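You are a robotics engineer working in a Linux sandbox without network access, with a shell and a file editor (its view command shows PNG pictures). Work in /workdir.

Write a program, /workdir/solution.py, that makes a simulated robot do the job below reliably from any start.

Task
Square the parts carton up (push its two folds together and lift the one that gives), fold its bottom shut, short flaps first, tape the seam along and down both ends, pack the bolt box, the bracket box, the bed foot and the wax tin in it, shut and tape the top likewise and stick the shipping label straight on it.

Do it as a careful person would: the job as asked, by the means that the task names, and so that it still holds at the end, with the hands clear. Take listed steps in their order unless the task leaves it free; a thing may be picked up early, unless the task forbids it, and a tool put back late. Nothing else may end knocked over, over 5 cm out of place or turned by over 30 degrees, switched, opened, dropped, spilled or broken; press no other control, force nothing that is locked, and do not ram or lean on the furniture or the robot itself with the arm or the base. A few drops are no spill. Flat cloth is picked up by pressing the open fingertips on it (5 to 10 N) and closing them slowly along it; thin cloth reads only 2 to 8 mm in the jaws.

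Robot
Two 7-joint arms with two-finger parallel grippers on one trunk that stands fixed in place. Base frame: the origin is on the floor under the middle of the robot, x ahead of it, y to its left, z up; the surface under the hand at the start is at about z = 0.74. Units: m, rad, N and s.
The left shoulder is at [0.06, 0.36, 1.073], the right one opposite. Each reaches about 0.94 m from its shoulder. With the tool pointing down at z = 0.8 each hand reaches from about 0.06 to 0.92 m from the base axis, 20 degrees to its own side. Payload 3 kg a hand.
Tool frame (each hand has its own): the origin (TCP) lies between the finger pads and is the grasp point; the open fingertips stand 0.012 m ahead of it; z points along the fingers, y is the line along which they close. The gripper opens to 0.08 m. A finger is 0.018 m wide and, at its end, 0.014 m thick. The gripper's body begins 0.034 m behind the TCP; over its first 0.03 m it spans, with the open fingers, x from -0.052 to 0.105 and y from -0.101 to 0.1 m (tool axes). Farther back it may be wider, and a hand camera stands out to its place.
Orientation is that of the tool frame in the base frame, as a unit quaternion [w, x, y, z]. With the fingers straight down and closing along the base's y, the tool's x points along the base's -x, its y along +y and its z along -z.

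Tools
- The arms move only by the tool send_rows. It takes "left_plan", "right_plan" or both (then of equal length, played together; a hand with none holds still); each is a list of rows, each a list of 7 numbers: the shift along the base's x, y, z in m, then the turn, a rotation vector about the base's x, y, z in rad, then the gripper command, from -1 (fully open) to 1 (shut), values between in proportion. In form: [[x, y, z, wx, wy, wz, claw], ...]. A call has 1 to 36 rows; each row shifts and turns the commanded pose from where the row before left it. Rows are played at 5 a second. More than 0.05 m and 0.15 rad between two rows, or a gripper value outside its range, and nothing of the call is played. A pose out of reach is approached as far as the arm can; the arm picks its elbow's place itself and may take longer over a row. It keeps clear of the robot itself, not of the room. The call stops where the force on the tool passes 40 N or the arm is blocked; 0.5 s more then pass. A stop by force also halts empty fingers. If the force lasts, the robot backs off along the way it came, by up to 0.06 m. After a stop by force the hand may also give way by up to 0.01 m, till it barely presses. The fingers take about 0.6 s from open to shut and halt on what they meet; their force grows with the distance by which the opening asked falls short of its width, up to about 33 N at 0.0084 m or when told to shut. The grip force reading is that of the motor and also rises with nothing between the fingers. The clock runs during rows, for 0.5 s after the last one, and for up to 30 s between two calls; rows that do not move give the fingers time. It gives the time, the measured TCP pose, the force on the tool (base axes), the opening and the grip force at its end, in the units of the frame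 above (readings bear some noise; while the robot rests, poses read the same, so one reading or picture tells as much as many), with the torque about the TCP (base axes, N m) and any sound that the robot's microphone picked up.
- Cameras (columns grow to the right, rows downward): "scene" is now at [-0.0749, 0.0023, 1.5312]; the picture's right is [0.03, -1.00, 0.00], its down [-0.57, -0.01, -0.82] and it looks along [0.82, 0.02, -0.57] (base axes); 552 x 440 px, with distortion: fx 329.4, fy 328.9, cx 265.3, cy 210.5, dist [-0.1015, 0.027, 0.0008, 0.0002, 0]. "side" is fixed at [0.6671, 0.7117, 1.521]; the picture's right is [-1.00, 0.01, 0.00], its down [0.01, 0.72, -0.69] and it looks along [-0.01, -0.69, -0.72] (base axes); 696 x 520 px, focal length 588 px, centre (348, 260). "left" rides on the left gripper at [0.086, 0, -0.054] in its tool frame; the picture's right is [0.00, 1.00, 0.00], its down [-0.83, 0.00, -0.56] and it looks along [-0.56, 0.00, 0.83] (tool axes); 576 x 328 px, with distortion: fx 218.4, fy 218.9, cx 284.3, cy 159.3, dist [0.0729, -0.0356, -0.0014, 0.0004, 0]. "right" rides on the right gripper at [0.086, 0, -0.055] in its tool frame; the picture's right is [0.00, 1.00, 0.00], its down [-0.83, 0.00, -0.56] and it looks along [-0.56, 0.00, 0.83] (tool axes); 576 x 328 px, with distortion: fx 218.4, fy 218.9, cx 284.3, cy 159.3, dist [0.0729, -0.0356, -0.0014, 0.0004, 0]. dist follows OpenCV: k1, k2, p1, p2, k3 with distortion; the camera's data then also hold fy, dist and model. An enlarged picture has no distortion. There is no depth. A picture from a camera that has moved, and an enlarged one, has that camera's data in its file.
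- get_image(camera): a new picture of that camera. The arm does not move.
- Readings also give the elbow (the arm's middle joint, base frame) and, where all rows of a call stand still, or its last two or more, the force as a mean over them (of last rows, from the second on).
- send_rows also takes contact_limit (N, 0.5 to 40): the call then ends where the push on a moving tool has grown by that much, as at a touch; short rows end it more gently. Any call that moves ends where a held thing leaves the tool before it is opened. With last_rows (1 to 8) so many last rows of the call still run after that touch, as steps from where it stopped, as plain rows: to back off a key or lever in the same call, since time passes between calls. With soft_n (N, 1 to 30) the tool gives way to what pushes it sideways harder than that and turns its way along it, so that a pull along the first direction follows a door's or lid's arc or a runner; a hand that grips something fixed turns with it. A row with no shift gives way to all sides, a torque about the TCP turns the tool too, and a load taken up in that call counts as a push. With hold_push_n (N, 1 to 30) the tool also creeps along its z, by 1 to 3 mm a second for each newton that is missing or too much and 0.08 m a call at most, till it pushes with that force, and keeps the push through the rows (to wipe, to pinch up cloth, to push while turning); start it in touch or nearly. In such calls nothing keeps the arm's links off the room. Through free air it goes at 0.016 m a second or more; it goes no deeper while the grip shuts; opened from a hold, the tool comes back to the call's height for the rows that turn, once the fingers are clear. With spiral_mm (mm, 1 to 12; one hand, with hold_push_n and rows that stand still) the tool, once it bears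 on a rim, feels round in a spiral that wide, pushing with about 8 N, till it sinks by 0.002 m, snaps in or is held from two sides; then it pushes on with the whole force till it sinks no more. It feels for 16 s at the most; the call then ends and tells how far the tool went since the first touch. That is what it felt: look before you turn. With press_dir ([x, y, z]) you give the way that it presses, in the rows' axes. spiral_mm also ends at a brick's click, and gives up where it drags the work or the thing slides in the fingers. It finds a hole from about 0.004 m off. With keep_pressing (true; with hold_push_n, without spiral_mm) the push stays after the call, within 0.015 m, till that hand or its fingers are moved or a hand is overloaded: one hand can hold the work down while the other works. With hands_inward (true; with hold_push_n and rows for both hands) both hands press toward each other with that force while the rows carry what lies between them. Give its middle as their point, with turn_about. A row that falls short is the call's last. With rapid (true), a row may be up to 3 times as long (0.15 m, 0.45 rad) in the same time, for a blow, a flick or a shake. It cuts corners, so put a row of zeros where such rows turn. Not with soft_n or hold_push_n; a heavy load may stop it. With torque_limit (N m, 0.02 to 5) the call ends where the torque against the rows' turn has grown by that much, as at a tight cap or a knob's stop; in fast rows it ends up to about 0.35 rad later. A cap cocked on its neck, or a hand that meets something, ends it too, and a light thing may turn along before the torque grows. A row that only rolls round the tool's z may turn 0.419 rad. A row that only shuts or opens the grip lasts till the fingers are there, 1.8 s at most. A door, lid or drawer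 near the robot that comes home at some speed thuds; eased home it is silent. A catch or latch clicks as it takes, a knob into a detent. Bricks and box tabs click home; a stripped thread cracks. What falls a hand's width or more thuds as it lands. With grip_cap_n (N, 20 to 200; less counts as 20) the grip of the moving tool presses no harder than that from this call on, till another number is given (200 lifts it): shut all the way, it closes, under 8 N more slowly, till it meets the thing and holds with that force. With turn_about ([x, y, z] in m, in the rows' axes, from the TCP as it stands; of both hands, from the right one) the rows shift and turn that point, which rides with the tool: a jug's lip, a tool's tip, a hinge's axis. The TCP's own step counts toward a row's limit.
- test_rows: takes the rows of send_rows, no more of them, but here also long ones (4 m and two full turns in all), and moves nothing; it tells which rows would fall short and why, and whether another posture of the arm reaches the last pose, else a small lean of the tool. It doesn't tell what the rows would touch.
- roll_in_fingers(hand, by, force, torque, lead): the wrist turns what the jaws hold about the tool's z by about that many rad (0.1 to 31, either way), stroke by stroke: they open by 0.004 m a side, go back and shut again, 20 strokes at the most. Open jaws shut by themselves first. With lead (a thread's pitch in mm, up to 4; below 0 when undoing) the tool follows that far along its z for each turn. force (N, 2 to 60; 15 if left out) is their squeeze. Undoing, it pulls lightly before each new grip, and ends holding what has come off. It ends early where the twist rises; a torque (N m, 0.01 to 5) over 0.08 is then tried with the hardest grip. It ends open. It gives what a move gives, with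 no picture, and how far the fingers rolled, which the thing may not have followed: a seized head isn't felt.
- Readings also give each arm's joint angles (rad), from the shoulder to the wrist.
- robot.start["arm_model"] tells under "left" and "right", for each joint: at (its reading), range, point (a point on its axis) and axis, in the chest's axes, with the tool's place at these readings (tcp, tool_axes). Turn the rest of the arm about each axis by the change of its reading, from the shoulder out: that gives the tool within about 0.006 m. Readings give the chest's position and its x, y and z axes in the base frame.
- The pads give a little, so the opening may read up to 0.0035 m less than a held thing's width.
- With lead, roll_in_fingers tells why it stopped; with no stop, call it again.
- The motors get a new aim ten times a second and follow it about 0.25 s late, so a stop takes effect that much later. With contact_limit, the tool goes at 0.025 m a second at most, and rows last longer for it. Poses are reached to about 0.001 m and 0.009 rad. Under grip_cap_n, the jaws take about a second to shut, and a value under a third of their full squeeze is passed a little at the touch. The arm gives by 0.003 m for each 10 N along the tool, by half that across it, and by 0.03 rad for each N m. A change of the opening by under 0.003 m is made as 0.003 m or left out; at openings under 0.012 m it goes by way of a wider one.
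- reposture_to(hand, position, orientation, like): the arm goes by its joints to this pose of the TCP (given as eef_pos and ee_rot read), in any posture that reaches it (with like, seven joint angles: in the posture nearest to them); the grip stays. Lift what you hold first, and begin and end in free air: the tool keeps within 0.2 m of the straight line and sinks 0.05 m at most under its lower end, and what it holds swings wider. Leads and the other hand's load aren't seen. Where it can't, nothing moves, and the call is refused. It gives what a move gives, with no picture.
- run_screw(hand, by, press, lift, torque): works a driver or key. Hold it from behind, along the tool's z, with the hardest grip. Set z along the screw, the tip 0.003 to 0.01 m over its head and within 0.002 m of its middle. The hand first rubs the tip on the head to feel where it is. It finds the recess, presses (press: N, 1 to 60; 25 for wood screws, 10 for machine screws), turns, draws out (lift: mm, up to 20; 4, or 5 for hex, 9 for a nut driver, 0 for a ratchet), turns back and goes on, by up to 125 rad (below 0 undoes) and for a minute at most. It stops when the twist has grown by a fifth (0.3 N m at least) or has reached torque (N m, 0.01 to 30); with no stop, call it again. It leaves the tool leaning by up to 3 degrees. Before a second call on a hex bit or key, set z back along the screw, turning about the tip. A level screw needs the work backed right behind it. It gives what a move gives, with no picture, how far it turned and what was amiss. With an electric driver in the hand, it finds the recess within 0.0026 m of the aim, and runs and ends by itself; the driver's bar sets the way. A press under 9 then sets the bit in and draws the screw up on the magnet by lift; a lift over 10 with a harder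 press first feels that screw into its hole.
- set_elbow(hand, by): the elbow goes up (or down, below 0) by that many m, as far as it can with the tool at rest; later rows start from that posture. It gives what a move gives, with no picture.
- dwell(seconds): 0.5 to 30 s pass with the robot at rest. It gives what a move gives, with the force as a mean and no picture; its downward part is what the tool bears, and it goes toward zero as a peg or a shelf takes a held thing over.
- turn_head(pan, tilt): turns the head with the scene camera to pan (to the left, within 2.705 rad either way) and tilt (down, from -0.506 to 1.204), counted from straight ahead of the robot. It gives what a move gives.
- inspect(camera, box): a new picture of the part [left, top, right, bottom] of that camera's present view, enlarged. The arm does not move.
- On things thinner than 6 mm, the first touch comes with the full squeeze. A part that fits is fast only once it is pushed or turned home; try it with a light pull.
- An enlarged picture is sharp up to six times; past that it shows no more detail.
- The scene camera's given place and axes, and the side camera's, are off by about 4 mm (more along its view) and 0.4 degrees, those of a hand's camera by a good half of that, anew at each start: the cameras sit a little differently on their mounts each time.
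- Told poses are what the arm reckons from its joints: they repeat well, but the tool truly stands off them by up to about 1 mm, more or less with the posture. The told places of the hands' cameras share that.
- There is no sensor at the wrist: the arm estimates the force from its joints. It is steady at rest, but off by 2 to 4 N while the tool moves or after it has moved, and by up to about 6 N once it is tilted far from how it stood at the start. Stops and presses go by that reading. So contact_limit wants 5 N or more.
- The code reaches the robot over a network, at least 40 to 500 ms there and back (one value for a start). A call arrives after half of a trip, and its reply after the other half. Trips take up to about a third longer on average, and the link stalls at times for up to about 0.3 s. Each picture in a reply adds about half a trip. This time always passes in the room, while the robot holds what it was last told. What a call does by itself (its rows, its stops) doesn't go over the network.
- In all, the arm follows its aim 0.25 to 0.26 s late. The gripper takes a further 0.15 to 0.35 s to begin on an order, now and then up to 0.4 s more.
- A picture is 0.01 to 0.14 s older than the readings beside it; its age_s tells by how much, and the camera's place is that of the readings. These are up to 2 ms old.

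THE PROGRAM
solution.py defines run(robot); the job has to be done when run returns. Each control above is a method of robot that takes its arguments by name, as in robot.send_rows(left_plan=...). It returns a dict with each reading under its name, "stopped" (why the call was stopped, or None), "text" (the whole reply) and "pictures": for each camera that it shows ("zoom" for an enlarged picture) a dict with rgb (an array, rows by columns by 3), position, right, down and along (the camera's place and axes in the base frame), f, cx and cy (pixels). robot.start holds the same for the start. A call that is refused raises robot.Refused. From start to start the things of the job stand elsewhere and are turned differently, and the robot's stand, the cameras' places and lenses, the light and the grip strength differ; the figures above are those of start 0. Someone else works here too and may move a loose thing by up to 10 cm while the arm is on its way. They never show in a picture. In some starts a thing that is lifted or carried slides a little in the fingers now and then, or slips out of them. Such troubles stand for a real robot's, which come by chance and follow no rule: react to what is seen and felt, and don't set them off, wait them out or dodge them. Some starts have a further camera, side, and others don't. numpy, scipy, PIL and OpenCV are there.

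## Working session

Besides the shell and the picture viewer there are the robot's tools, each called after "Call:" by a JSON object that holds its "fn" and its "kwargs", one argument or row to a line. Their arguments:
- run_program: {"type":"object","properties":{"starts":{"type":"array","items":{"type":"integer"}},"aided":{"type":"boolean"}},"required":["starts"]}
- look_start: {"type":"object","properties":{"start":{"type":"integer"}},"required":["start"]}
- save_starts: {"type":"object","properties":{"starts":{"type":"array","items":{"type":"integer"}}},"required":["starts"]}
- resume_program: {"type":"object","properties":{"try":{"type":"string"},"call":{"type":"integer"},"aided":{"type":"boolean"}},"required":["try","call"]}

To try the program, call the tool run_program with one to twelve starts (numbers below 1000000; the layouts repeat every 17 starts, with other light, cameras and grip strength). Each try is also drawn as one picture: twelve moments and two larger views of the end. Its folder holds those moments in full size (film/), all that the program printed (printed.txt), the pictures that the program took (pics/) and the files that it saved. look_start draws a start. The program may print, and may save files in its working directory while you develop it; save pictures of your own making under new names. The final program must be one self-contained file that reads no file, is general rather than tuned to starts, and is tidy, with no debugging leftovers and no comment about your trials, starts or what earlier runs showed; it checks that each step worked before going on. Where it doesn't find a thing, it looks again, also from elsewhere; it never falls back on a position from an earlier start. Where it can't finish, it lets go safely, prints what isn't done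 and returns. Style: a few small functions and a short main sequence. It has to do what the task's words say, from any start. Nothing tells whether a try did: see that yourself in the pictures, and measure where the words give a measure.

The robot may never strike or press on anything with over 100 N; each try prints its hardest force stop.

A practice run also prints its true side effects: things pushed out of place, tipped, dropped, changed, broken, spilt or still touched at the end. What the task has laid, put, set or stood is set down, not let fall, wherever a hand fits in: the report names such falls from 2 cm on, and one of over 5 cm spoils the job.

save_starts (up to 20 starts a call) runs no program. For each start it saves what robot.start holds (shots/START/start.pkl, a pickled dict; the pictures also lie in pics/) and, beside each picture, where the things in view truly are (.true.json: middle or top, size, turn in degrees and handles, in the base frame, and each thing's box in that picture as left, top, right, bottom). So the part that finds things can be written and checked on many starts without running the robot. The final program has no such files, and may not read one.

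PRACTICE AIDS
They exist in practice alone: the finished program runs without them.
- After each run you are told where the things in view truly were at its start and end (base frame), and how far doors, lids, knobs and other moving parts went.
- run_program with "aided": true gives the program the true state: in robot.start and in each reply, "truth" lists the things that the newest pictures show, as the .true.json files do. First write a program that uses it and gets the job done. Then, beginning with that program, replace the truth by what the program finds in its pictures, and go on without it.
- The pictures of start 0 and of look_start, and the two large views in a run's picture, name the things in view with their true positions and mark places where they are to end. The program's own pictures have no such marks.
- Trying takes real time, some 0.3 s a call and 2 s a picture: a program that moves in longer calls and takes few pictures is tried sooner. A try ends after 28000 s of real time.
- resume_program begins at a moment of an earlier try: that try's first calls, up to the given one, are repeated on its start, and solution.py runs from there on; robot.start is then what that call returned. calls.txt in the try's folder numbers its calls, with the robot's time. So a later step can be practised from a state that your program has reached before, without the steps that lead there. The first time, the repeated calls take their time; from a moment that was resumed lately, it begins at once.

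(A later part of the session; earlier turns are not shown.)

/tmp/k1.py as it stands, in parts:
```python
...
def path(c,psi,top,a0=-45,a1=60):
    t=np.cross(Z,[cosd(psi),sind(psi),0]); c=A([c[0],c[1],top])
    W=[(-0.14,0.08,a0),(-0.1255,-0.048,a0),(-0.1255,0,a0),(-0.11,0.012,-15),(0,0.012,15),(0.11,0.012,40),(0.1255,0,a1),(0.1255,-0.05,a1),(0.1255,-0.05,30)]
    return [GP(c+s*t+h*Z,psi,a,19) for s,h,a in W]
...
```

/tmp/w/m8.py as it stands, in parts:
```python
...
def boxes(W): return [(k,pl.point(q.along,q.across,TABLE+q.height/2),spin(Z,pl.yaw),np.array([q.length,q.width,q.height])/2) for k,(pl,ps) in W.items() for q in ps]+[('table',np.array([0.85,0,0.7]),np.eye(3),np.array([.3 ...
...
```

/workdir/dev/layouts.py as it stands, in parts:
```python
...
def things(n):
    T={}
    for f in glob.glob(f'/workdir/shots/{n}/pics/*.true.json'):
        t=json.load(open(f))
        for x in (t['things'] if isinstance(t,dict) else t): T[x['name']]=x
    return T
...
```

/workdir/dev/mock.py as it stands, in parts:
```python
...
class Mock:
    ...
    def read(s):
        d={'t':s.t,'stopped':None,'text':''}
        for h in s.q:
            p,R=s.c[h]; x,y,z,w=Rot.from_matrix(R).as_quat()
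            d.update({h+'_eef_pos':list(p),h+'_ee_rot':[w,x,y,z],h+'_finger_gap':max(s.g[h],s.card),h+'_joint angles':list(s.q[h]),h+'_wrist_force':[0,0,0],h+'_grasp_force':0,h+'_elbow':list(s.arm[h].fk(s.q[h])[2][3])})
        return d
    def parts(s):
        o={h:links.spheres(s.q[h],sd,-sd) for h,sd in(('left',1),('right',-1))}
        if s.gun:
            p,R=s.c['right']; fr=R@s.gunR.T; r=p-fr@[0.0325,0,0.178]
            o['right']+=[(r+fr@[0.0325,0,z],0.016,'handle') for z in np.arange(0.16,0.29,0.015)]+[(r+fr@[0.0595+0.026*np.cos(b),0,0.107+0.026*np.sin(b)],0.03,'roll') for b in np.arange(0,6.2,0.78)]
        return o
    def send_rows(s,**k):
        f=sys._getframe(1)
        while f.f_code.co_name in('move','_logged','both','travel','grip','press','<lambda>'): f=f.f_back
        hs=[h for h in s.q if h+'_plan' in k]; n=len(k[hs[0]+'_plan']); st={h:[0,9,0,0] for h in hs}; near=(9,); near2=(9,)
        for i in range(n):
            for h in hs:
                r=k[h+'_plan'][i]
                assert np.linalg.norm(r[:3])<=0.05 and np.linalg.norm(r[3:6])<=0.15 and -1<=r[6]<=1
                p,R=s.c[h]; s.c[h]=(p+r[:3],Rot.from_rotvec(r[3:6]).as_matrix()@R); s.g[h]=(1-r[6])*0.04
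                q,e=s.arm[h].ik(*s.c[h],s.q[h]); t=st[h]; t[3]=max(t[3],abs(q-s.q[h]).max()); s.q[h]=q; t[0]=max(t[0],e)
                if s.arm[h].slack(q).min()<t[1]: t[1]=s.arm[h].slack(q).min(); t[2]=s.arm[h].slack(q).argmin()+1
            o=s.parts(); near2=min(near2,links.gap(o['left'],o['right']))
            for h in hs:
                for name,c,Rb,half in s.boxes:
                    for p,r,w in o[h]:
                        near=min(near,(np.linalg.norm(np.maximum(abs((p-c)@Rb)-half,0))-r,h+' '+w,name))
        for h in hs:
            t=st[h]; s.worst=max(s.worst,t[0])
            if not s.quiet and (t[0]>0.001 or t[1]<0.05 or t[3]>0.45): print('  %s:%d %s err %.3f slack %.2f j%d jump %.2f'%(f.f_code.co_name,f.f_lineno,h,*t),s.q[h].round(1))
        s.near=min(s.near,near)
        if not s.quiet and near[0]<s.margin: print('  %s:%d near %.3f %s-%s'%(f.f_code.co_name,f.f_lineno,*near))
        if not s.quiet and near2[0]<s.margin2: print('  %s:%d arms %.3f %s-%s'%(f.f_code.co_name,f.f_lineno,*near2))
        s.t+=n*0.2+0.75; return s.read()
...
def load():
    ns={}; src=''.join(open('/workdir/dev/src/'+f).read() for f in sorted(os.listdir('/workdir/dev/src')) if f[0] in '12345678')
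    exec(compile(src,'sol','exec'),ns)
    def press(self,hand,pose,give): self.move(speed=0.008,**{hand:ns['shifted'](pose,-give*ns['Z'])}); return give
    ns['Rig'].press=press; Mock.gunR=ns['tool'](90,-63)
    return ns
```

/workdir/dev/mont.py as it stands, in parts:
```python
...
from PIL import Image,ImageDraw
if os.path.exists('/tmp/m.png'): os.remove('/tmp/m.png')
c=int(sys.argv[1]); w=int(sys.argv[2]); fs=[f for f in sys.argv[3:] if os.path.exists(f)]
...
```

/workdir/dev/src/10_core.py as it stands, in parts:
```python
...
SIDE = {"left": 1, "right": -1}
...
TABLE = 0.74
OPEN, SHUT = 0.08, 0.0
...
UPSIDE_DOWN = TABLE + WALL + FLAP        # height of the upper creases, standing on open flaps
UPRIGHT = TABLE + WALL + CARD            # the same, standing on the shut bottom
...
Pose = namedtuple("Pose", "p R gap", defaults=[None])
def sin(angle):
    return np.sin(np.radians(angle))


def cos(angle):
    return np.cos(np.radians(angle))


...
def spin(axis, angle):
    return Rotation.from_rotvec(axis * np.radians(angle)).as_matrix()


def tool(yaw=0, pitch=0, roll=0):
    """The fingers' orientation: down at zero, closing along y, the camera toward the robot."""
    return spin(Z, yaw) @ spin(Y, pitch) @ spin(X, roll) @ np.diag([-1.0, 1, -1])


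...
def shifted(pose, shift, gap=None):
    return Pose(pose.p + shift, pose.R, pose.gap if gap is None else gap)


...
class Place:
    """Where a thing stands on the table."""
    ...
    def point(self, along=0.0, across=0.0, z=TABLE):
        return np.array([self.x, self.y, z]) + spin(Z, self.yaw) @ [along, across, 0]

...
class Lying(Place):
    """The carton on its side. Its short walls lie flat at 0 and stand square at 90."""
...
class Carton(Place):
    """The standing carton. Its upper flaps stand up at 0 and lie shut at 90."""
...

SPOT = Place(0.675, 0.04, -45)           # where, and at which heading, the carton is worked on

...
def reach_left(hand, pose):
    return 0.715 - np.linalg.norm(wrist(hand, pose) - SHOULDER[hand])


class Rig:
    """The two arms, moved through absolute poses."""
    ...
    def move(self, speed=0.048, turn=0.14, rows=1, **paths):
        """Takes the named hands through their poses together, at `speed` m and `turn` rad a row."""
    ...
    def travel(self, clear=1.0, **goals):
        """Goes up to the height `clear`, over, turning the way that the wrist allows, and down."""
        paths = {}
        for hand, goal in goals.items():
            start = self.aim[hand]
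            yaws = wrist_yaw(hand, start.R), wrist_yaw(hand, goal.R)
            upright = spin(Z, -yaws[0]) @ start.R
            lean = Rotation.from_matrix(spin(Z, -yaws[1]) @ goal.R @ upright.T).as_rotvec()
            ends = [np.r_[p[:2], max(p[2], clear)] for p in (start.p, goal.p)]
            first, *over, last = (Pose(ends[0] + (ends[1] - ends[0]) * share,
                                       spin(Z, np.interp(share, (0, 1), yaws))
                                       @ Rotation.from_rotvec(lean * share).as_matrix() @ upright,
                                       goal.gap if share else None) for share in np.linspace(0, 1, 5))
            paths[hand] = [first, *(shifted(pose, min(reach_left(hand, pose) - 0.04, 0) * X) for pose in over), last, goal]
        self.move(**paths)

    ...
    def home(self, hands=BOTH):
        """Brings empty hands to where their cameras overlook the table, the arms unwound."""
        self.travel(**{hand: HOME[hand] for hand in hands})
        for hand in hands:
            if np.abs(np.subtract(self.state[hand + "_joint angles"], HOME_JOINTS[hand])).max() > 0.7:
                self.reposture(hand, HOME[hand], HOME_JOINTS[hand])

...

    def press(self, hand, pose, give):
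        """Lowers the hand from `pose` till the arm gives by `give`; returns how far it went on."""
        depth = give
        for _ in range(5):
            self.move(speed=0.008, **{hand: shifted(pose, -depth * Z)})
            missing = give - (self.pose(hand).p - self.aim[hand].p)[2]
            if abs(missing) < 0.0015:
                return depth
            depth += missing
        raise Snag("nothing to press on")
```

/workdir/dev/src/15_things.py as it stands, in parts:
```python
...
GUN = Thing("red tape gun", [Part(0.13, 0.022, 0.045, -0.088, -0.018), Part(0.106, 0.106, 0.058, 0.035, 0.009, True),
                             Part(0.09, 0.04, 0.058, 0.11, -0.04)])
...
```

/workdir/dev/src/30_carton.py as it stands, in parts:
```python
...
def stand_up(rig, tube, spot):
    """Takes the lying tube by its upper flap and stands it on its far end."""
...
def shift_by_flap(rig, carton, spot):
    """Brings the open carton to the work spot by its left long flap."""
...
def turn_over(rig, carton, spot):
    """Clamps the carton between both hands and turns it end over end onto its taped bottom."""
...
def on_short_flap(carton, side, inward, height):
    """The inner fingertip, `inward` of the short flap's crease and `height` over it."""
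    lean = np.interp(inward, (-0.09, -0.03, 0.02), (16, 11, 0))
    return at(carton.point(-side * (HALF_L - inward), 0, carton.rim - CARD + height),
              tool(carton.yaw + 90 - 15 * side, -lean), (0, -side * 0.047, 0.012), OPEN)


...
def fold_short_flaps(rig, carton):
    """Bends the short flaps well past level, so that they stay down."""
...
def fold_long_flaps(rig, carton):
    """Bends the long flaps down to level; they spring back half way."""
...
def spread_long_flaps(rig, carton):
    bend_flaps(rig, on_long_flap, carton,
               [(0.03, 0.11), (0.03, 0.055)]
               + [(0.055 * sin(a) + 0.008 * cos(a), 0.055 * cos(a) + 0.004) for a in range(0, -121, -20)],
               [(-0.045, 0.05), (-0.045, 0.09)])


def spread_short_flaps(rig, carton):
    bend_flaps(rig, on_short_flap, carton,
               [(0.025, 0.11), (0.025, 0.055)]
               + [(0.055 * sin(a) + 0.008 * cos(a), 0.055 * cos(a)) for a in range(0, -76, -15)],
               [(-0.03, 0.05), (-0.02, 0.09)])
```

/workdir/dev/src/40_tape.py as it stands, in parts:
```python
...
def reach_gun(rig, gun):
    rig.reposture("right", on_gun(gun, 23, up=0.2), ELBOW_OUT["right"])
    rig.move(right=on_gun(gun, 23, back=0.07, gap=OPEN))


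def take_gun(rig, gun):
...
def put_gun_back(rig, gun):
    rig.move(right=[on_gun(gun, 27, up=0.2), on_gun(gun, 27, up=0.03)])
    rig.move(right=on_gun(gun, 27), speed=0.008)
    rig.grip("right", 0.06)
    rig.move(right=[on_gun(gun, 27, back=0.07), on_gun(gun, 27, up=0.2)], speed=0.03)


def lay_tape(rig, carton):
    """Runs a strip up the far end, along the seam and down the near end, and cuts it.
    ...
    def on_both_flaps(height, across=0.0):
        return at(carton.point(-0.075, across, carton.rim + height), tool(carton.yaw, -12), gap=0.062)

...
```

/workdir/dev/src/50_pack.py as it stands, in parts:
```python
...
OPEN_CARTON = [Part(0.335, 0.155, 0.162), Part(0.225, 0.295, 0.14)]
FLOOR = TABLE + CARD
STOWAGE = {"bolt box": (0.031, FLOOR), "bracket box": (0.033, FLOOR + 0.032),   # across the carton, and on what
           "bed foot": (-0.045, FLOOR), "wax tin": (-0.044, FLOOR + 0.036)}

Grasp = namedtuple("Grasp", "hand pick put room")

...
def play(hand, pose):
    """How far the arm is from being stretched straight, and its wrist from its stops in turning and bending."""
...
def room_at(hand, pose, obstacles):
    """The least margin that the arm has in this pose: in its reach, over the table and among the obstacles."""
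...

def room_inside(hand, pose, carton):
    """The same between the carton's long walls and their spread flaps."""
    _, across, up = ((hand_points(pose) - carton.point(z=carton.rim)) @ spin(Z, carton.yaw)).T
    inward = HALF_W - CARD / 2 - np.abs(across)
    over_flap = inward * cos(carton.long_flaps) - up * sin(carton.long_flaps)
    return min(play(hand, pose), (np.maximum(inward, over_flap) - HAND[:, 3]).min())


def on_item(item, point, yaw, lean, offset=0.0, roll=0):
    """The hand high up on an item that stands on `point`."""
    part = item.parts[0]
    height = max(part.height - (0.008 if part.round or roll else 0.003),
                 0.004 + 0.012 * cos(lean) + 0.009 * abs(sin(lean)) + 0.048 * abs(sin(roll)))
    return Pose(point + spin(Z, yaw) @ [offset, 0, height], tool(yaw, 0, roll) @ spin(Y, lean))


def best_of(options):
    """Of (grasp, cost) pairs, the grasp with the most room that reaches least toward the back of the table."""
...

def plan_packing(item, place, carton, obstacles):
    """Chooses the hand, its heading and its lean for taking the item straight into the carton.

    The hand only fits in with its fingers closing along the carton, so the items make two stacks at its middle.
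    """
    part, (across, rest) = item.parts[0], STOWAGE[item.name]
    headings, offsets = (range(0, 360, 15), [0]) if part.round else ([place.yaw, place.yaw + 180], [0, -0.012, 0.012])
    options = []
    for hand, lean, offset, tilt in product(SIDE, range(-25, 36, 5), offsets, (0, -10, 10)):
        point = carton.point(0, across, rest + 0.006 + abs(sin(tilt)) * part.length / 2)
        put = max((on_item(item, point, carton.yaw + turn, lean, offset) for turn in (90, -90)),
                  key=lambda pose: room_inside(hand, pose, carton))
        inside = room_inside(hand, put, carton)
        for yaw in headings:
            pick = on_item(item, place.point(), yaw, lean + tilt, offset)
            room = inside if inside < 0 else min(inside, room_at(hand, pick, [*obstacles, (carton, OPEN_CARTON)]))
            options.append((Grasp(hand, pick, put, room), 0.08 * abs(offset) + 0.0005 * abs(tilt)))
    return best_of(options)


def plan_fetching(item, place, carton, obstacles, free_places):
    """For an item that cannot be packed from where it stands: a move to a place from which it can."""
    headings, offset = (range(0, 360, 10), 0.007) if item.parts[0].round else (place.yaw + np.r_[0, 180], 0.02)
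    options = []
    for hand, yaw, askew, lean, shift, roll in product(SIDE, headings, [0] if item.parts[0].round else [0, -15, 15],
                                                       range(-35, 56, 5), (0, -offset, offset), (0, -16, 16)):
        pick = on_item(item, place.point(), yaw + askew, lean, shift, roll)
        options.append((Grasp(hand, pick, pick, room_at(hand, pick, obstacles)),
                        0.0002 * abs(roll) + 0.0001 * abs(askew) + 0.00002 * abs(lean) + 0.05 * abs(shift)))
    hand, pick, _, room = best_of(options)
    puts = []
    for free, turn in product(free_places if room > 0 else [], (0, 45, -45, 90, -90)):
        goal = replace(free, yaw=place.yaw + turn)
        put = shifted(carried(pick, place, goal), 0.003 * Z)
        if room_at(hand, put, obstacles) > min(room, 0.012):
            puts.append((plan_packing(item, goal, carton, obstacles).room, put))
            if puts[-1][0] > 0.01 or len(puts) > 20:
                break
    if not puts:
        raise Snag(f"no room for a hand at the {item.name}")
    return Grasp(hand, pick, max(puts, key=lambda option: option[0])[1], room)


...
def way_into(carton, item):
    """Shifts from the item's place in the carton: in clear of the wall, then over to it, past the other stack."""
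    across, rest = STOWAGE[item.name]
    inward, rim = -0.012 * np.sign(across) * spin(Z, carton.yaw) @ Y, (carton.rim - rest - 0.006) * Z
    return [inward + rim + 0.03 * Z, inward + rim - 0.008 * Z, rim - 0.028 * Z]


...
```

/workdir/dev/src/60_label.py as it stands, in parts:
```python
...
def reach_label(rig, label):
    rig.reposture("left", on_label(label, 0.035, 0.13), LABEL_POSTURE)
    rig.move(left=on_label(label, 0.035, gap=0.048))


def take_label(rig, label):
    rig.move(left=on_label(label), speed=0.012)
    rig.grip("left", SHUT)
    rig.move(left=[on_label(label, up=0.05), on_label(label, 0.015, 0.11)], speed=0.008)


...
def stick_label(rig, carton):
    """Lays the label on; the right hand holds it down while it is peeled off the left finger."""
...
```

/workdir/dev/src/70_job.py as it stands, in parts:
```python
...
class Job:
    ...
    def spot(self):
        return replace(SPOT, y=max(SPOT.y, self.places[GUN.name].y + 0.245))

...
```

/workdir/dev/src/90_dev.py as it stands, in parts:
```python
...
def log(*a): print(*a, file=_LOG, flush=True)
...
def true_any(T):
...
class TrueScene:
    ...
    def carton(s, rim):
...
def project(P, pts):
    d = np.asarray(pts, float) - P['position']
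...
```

```bash
cd /workdir/dev && python3 - <<'E'
p='src/50_pack.py'; s=open(p).read()
s=s.replace(s[s.index('STOWAGE = {'):s.index('Grasp = namedtuple')],'''
# The hand only fits into the carton with its fingers closing along it, so the items make two stacks at its middle.
# For each item: its place across the carton, the height at which it is let go, the hand's turn and its leans.
Stowage = namedtuple("Stowage", "across release turn leans")
STOWAGE = {"bolt box": Stowage(0.031, FLOOR + 0.006, -90, (25, 30)),
           "bracket box": Stowage(0.034, FLOOR + 0.038, 90, (-5, 0)),
           "bed foot": Stowage(-0.045, FLOOR + 0.013, 90, (25,)),
           "wax tin": Stowage(-0.044, FLOOR + 0.041, 90, (15, 20))}

''')
s=s.replace(s[s.index('def room_inside'):s.index('def on_item')],'')
s=s.replace("(0.008 if part.round or roll else 0.003)","(0.008 if roll else 0.003)")
s=s.replace(s[s.index('def plan_packing'):s.index('def plan_fetching')],'''def plan_packing(item, place, carton, obstacles):
    """Chooses the hand, its heading and its lean for taking the item straight into the carton."""
    part, (across, release, turn, leans) = item.parts[0], STOWAGE[item.name]
    headings, offsets = (range(0, 360, 15), [0]) if part.round else ([place.yaw, place.yaw + 180], [0, -0.012, 0.012])
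    options = []
    for hand, yaw, lean, offset, tilt in product(SIDE, headings, leans, offsets, (0, -10, 10)):
        pick = on_item(item, place.point(), yaw, lean + tilt, offset)
        put = on_item(item, carton.point(0, across, release + abs(sin(tilt)) * part.length / 4),
                      carton.yaw + turn, lean, offset)
        room = min(play(hand, put), room_at(hand, pick, [*obstacles, (carton, OPEN_CARTON)]))
        options.append((Grasp(hand, pick, put, room), 0.3 * abs(offset) + 0.0005 * abs(tilt)))
    return best_of(options)


''')
s=s.replace('''    across, rest = STOWAGE[item.name]
    inward, rim = -0.012 * np.sign(across) * spin(Z, carton.yaw) @ Y, (carton.rim - rest - 0.006) * Z''','''    across, release, _, _ = STOWAGE[item.name]
    inward, rim = -0.012 * np.sign(across) * spin(Z, carton.yaw) @ Y, (carton.rim - release) * Z''')
open(p,'w').write(s)

p='src/10_core.py'; s=open(p).read()
s=s.replace("SPOT = Place(0.675, 0.04, -45) ","SPOT = Place(0.66, 0.04, -45)  ")
s=s.replace(s[s.index("            first, *over, last"):s.index("        self.move(**paths)")],'''            over = [Pose(ends[0] + (ends[1] - ends[0]) * share,
                         spin(Z, np.interp(share, (0, 1), yaws))
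                         @ Rotation.from_rotvec(lean * share).as_matrix() @ upright,
                         goal.gap if share else None) for share in np.linspace(0, 1, 5)]
            paths[hand] = [shifted(pose, min(reach_left(hand, pose) - spare, 0) * X)
                           for pose, spare in zip(over, (0.025, 0.045, 0.045, 0.045, 0.025))] + [goal]
''')
s=s.replace(s[s.index('    def press(self'):],'''    def press(self, hand, pose, give):
        """Lowers the hand from `pose` till the arm gives by `give`; returns how far it went on."""
        depth = give
        for _ in range(4):
            self.move(speed=0.008, **{hand: shifted(pose, -depth * Z)})
            missing = give - (self.pose(hand).p - self.aim[hand].p)[2]
            if abs(missing) < 0.0015 or depth > give + 0.012:
                break
            depth += missing
        return depth
''')
open(p,'w').write(s)
p='src/70_job.py'; s=open(p).read()
s=s.replace('''        return replace(SPOT, y=max(SPOT.y, self.places[GUN.name].y + 0.245))''','''        """The work spot, out of the gun's way but no farther from the right shoulder."""
        aside = max(self.places[GUN.name].y + 0.245 - SPOT.y, 0)
        return replace(SPOT, x=SPOT.x - 0.5 * aside, y=SPOT.y + aside)''')
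open(p,'w').write(s)
p='src/40_tape.py'; s=open(p).read()
s=s.replace("tool(carton.yaw, -12), gap=0.062)","tool(carton.yaw, -12), gap=OPEN)")
open(p,'w').write(s)
p='src/30_carton.py'; s=open(p).read()
s=s.replace("    lean = np.interp(inward, (-0.09, -0.03, 0.02), (16, 11, 0))","    lean = max(np.interp(inward, (-0.09, -0.03, 0.02), (16, 11, 0)), np.interp(height, (0.02, 0.055), (0, 6)))")
open(p,'w').write(s)
p='mock.py'; s=open(p).read()
s=s.replace("st={h:[0,9,0,0] for h in hs};","st={h:[0,9,0,0] for h in hs}; j4={h:9 for h in hs};").replace("s.q[h]=q; t[0]=max(t[0],e)","s.q[h]=q; t[0]=max(t[0],e); j4[h]=min(j4[h],q[3])")
s=s.replace("            t=st[h]; s.worst","            if not s.quiet and j4[h]<0.9: print('  %s:%d %s j4 %.2f'%(f.f_code.co_name,f.f_lineno,h,j4[h]))\n            t=st[h]; s.worst")
open(p,'w').write(s)
E
cat > /tmp/w/m15.py <<'E'
import sys; sys.argv=['x']; sys.path.insert(0,'/tmp/w')
from m8 import *
for gy,sp in ((-0.271,Place(0.66,0.04,-45)),(-0.171,Place(0.643,0.074,-45))):
    print('=====',sp); m=mock.Mock(); m.margin2=0.02; m.margin=0.004; rig=Rig(m); rig.home(); gun=Place(0.764,gy,10); GB=boxes({'gun':(gun,GUN.parts)}); m.boxes=GB
    def H(): q=m.quiet; m.boxes=GB; rig.home(); m.quiet=q
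    stand_up(rig,Lying(0.615,gy+0.358,90,87),sp); H()
    for rim,l,s in ((UPSIDE_DOWN,0,0),(UPRIGHT,-64,-42)):
        print('-- rim',rim); c=Carton(sp.x,sp.y,-47,rim,l,s)
        if rim==UPRIGHT:
            c0=Carton(0.665,sp.y,0,rim,0,0); shift_by_flap(rig,c0,sp); H(); spread_long_flaps(rig,c); H(); spread_short_flaps(rig,c); H()
        fold_short_flaps(rig,c); H(); fold_long_flaps(rig,c); H()
        m.boxes=GB[-1:]; m.card=0.022; reach_gun(rig,gun); take_gun(rig,gun); m.gun=True; lay_tape(rig,c); m.gun=False; put_gun_back(rig,gun); m.card=0.0035; H()
        if rim==UPSIDE_DOWN: turn_over(rig,c,sp); H()
    L=Place(0.86,0.33,-90); reach_label(rig,L); take_label(rig,L); stick_label(rig,c); H()
E
python3 /tmp/w/m15.py 2>&1 | grep -v "repost.*0.000" | awk '!s[$0]++' | cut -c1-140
```

```text
===== Place(x=0.66, y=0.04, yaw=-45)
-- rim 0.9179999999999999
  bend_flaps:418 arms 0.012 hand-hand
  bend_flaps:418 arms 0.017 box-box
-- rim 0.8444999999999999
  lay_tape:528 right err 0.000 slack 0.03 j2 jump 0.15 [-0.7  1.7  1.4  1.3 -0.3  0.4 -0.5]
  lay_tape:529 right err 0.000 slack 0.03 j2 jump 0.03 [-0.7  1.6  1.4  1.5 -0.3  0.4 -0.4]
  lay_tape:533 right err 0.000 slack 0.03 j2 jump 0.01 [-0.8  1.7  1.6  1.7 -2.   0.6  0.4]
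  lay_tape:534 right err 0.000 slack 0.04 j2 jump 0.03 [-0.7  1.7  1.6  1.8 -2.2  0.6  0.6]
  lay_tape:539 right err 0.000 slack 0.04 j2 jump 0.03 [-0.6  1.7  1.6  2.  -2.4  0.8  1. ]
  lay_tape:540 right err 0.000 slack 0.03 j5 jump 0.03 [ 0.1  1.3  1.1  1.9 -2.8  1.6  0.8]
  lay_tape:542 right err 0.000 slack 0.04 j5 jump 0.05 [-0.4  1.4  1.4  2.  -2.7  1.1  1.1]
  rub_down:734 arms 0.018 hand-box
===== Place(x=0.643, y=0.074, yaw=-45)
  lay_tape:548 right err 0.000 slack 0.04 j2 jump 0.26 [-1.1  1.7  1.6  1.9 -1.3  0.6 -0.7]
  put_gun_back:498 right err 0.000 slack 0.05 j2 jump 0.14 [-0.8  1.5  1.3  1.8 -1.9  0.9 -2.2]
  lay_tape:528 right err 0.000 slack 0.03 j2 jump 0.17 [-0.7  1.7  1.4  1.4 -0.3  0.3 -0.5]
  lay_tape:529 right err 0.000 slack 0.03 j2 jump 0.02 [-0.7  1.6  1.4  1.5 -0.3  0.3 -0.4]
  lay_tape:533 right err 0.000 slack 0.04 j2 jump 0.01 [-0.7  1.7  1.6  1.8 -2.1  0.6  0.5]
  lay_tape:534 right err 0.000 slack 0.04 j2 jump 0.03 [-0.7  1.7  1.6  1.9 -2.2  0.7  0.7]
  lay_tape:539 right err 0.000 slack 0.05 j2 jump 0.03 [-0.5  1.7  1.6  2.  -2.5  0.9  1. ]
  lay_tape:540 right err 0.000 slack 0.05 j5 jump 0.03 [ 0.2  1.3  1.1  1.8 -2.8  1.6  0.8]
```

```bash
cd /workdir/dev && cat > pv.py <<'E'
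import sys,pickle,cv2,numpy as np,glob
# pv.py cols  run:Lnn:cam ...
cols=int(sys.argv[1]); T=[]
for a in sys.argv[2:]:
    r,l,cams=a.split(':'); f=sorted(glob.glob(f'/workdir/runs/{r}/L{int(l):02d}_*.pkl'))[0]; P=pickle.load(open(f,'rb'))[0]
    for c in cams:
        im=cv2.resize(P[{'l':'left','r':'right','s':'scene'}[c]]['rgb'][:,:,::-1],(576,328)).copy(); cv2.putText(im,a[:-len(cams)]+c,(3,12),0,0.45,(0,255,255)); T.append(im)
T+=[np.zeros_like(T[0])]*(-len(T)%cols)
cv2.imwrite('/tmp/m.png',np.vstack([np.hstack(T[i:i+cols]) for i in range(0,len(T),cols)]))
E
python3 pv.py 3 047_start1:1:lr 047_start1:2:l 047_start10:9:lr 047_start10:5:l 047_start7:24:lr 047_start7:27:r 047_start14:31:lr 047_start14:45:l
```

```text
(no output)
```

View /tmp/m.png

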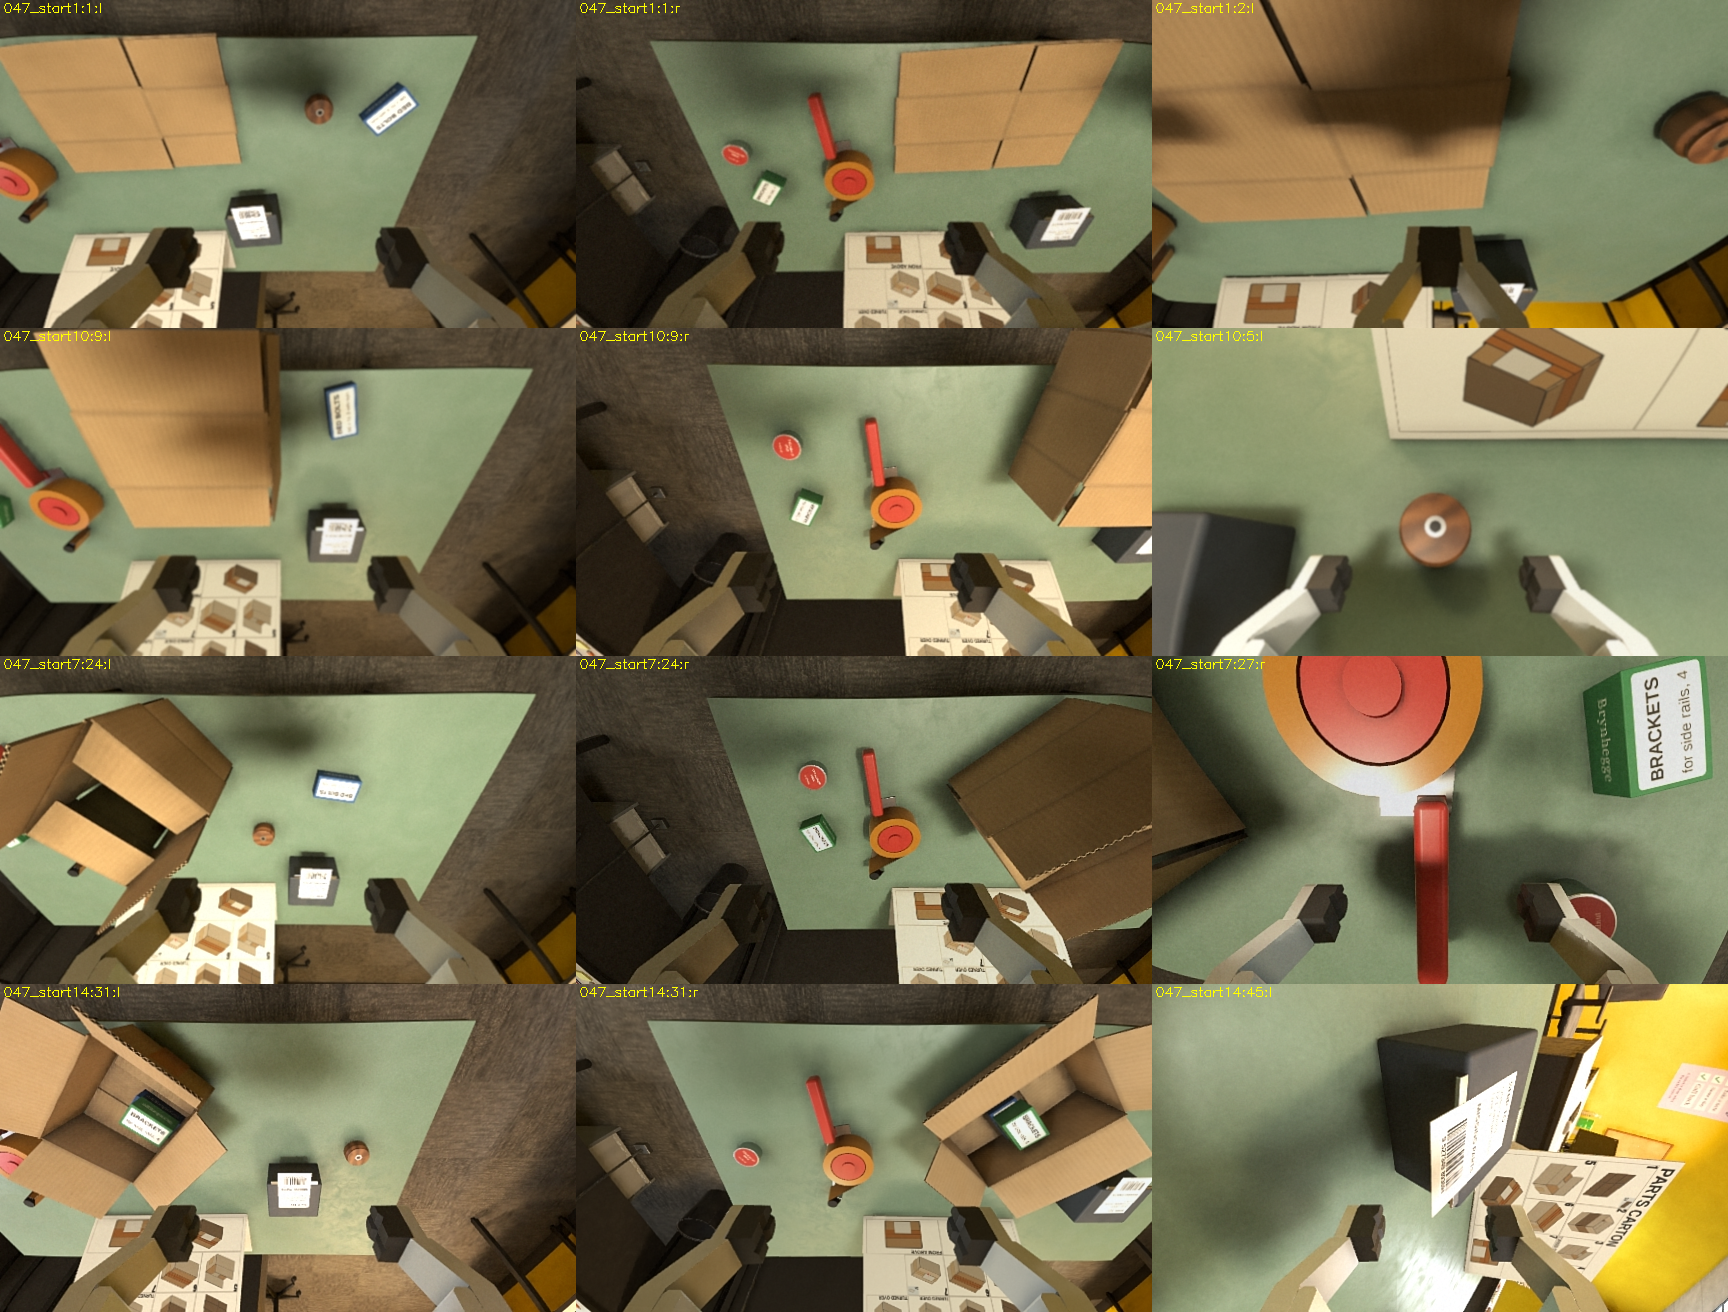

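```bash
cd /workdir/dev && cat > vd.py <<'E'
import sys,pickle,glob,cv2,numpy as np,os,re
sys.path.insert(0,'/workdir/dev'); import layouts
def load(extra=True):
    ns={'__name__':'sol'}; os.chdir('/tmp/w')
    src=''.join(open('/workdir/dev/src/'+f).read() for f in sorted(os.listdir('/workdir/dev/src')) if f.endswith('.py'))
    exec(compile(src,'sol','exec'),ns); return ns
def shots(ns=range(200)):
    for n in ns:
        if os.path.exists(f'/workdir/shots/{n}/start.pkl'):
            s=pickle.load(open(f'/workdir/shots/{n}/start.pkl','rb')); yield 's%d'%n,s['pictures'],layouts.things(n),'start'
def looks(pat):
    for f in sorted(glob.glob(f'/workdir/runs/{pat}.pkl')):
        d=pickle.load(open(f,'rb')); m=re.search(r'(\d+_start\d+)/L(\d+)',f); yield '%s:%d'%(m[1],int(m[2])),d[0],d[1],d[3] if len(d)>3 else '?'
E
cat > /tmp/w/c1.py <<'E'
import sys; sys.path.insert(0,'/workdir/dev'); import vd; from vd import *; globals().update(load())
import matplotlib; matplotlib.use('Agg'); import matplotlib.pyplot as plt
E
python3 -c "import matplotlib" 2>&1 | tail -1
cat > /tmp/w/c1.py <<'E'
import sys; sys.path.insert(0,'/workdir/dev'); import vd; from vd import *; globals().update(vd.load())
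from collections import defaultdict
S=defaultdict(list); tabs=[]
def feat(rgb):
    v=np.log(cv2.GaussianBlur(rgb,(0,0),0.6).astype(np.float32)+8); return np.stack([v[...,0]-v[...,1],v[...,2]-v[...,1],v[...,1]],-1)
for name,P,T,_ in vd.shots():
  for cam in ('left','right'):
    p=P[cam]; F=feat(p['rgb']); H,W=F.shape[:2]
    def samp(pts):
        uv=project(p,np.array(pts)); ok=(uv[:,0]>3)&(uv[:,0]<W-4)&(uv[:,1]>3)&(uv[:,1]<215); uv=uv[ok].round().astype(int); return F[uv[:,1],uv[:,0]]
    g=np.array([[x,y,TABLE] for x in np.arange(.56,.95,.01) for y in np.arange(-.5,.5,.01)]); t=samp(g); t=t[t[:,0]<np.percentile(t[:,0],45)]; ref=np.median(t,0); tabs.append(ref)
    def add(k,pts):
        v=samp(pts)
        if len(v): S[k].append(np.median(v,0)-ref)
    ring=lambda pl,r,z,a=0,c=0:[pl.point(a+r*cos(b),c+r*sin(b),z) for b in range(0,360,30)]
    pl=lambda k:Place(*T[k]['centre'][:2],T[k]['yaw'])
    own=lambda k:k in T and (T[k]['centre'][1]>0)==(cam=='left')
    if 'parts carton' in T:
        f=true_any(T)
        for a in(-.12,0,.12): add('card',ring(f,0.02,0.75,a))
    if own('bed foot'): add('foot',ring(pl('bed foot'),0.016,0.776))
    if own('wax tin'): add('tin',ring(pl('wax tin'),0.017,0.765))
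    if own('red tape gun'):
        G=pl('red tape gun'); add('handle',[G.point(u,-0.018,0.785) for u in np.arange(-.14,-.04,.01)]); add('hub',ring(G,0.02,0.798,.035,.009)); add('roll',ring(G,0.046,0.793,.035,.009))
    for k,L,Wd,h in(('bolt box',.085,.048,.032),('bracket box',.075,.052,.034)):
        if own(k):
            B=pl(k); add(k[:3]+'top',ring(B,0.014,TABLE+h)); d=(p['position']-B.point())@spin(Z,B.yaw)
            if abs(d[1])>0.15: add(k[:3]+'side',[B.point(u,np.sign(d[1])*Wd/2,TABLE+h/2) for u in np.arange(-.03,.03,.005)])
            if abs(d[0])>0.15: add(k[:3]+'side',[B.point(np.sign(d[0])*L/2,u,TABLE+h/2) for u in np.arange(-.015,.015,.005)])
    if own('shipping label'):
        B=pl('shipping label'); add('label',[B.point(u,v,0.815) for u in(-.03,.03) for v in(-.03,0,.03)]); add('feedtop',[B.point(u,v,0.815) for u in(-.048,.048) for v in(0,.02,.04)]); add('feedside',[B.point(u,-0.029,0.77) for u in(-.04,0,.04)])
    for x in (.6,.9):
        for y in(-.5,.5): add('table',[[x+d,y+e,TABLE] for d in(-.02,0,.02) for e in (-.02,0,.02)])
np.set_printoptions(precision=2); print('ref',np.percentile(tabs,[0,50,100],axis=0).T.tolist().__repr__()[:0],np.percentile(tabs,[0,50,100],axis=0).T)
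for k,v in S.items(): print('%-9s'%k,len(v),*np.percentile(v,[3,25,50,75,97],axis=0).T)
E
python3 /tmp/w/c1.py
```

```text
ModuleNotFoundError: No module named 'matplotlib'
ref  [[-0.18 -0.09 -0.04]
 [-0.28 -0.23 -0.14]
 [ 4.76  5.08  5.4 ]]
card      88 [0.3  0.33 0.34 0.35 0.35] [-0.2  -0.19 -0.19 -0.18 -0.17] [-0.05 -0.02  0.01  0.04  0.1 ]
foot      9 [0.37 0.4  0.43 0.48 0.5 ] [-0.2  -0.16 -0.16 -0.14 -0.12] [-0.83 -0.37 -0.32 -0.3  -0.23]
feedside  5 [0.12 0.12 0.13 0.13 0.2 ] [-0.12 -0.05 -0.    0.    0.04] [-1.44 -1.37 -1.31 -1.3  -1.27]
table     66 [-0.01 -0.    0.01  0.22  0.34] [-0.18 -0.03  0.    0.03  0.07] [-0.91 -0.03  0.01  0.05  0.17]
tin       17 [0.63 0.81 0.92 0.94 1.03] [0.01 0.04 0.07 0.08 0.13] [-0.82 -0.58 -0.49 -0.38 -0.27]
handle    15 [0.82 0.97 1.07 1.11 1.16] [-0.02 -0.    0.02  0.03  0.1 ] [-0.84 -0.74 -0.67 -0.6  -0.47]
hub       8 [0.67 0.91 1.03 1.13 1.22] [-0.09 -0.02 -0.01 -0.01 -0.  ] [-0.95 -0.68 -0.59 -0.45 -0.29]
roll      11 [0.24 0.37 0.51 0.52 0.54] [-0.68 -0.59 -0.54 -0.4  -0.12] [-0.12 -0.09 -0.05  0.02  0.29]
bratop    8 [0.09 0.09 0.1  0.12 0.13] [0.13 0.14 0.15 0.2  0.23] [0.4  0.43 0.44 0.47 0.59]
braside   16 [-0.35 -0.29 -0.25 -0.21 -0.17] [-0.34 -0.31 -0.27 -0.22 -0.16] [-0.94 -0.81 -0.67 -0.59 -0.45]
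boltop    12 [0.08 0.1  0.11 0.12 0.16] [0.11 0.15 0.19 0.2  0.23] [0.15 0.32 0.37 0.42 0.5 ]
bolside   13 [-0.16 -0.14 -0.12 -0.09 -0.06] [0.17 0.29 0.34 0.38 0.41] [-1.29 -1.23 -1.09 -0.99 -0.74]
label     1 [0.08 0.08 0.08 0.08 0.08] [0.23 0.23 0.23 0.23 0.23] [0.52 0.52 0.52 0.52 0.52]
feedtop   1 [0.13 0.13 0.13 0.13 0.13] [0.17 0.17 0.17 0.17 0.17] [-0.39 -0.39 -0.39 -0.39 -0.39]
```

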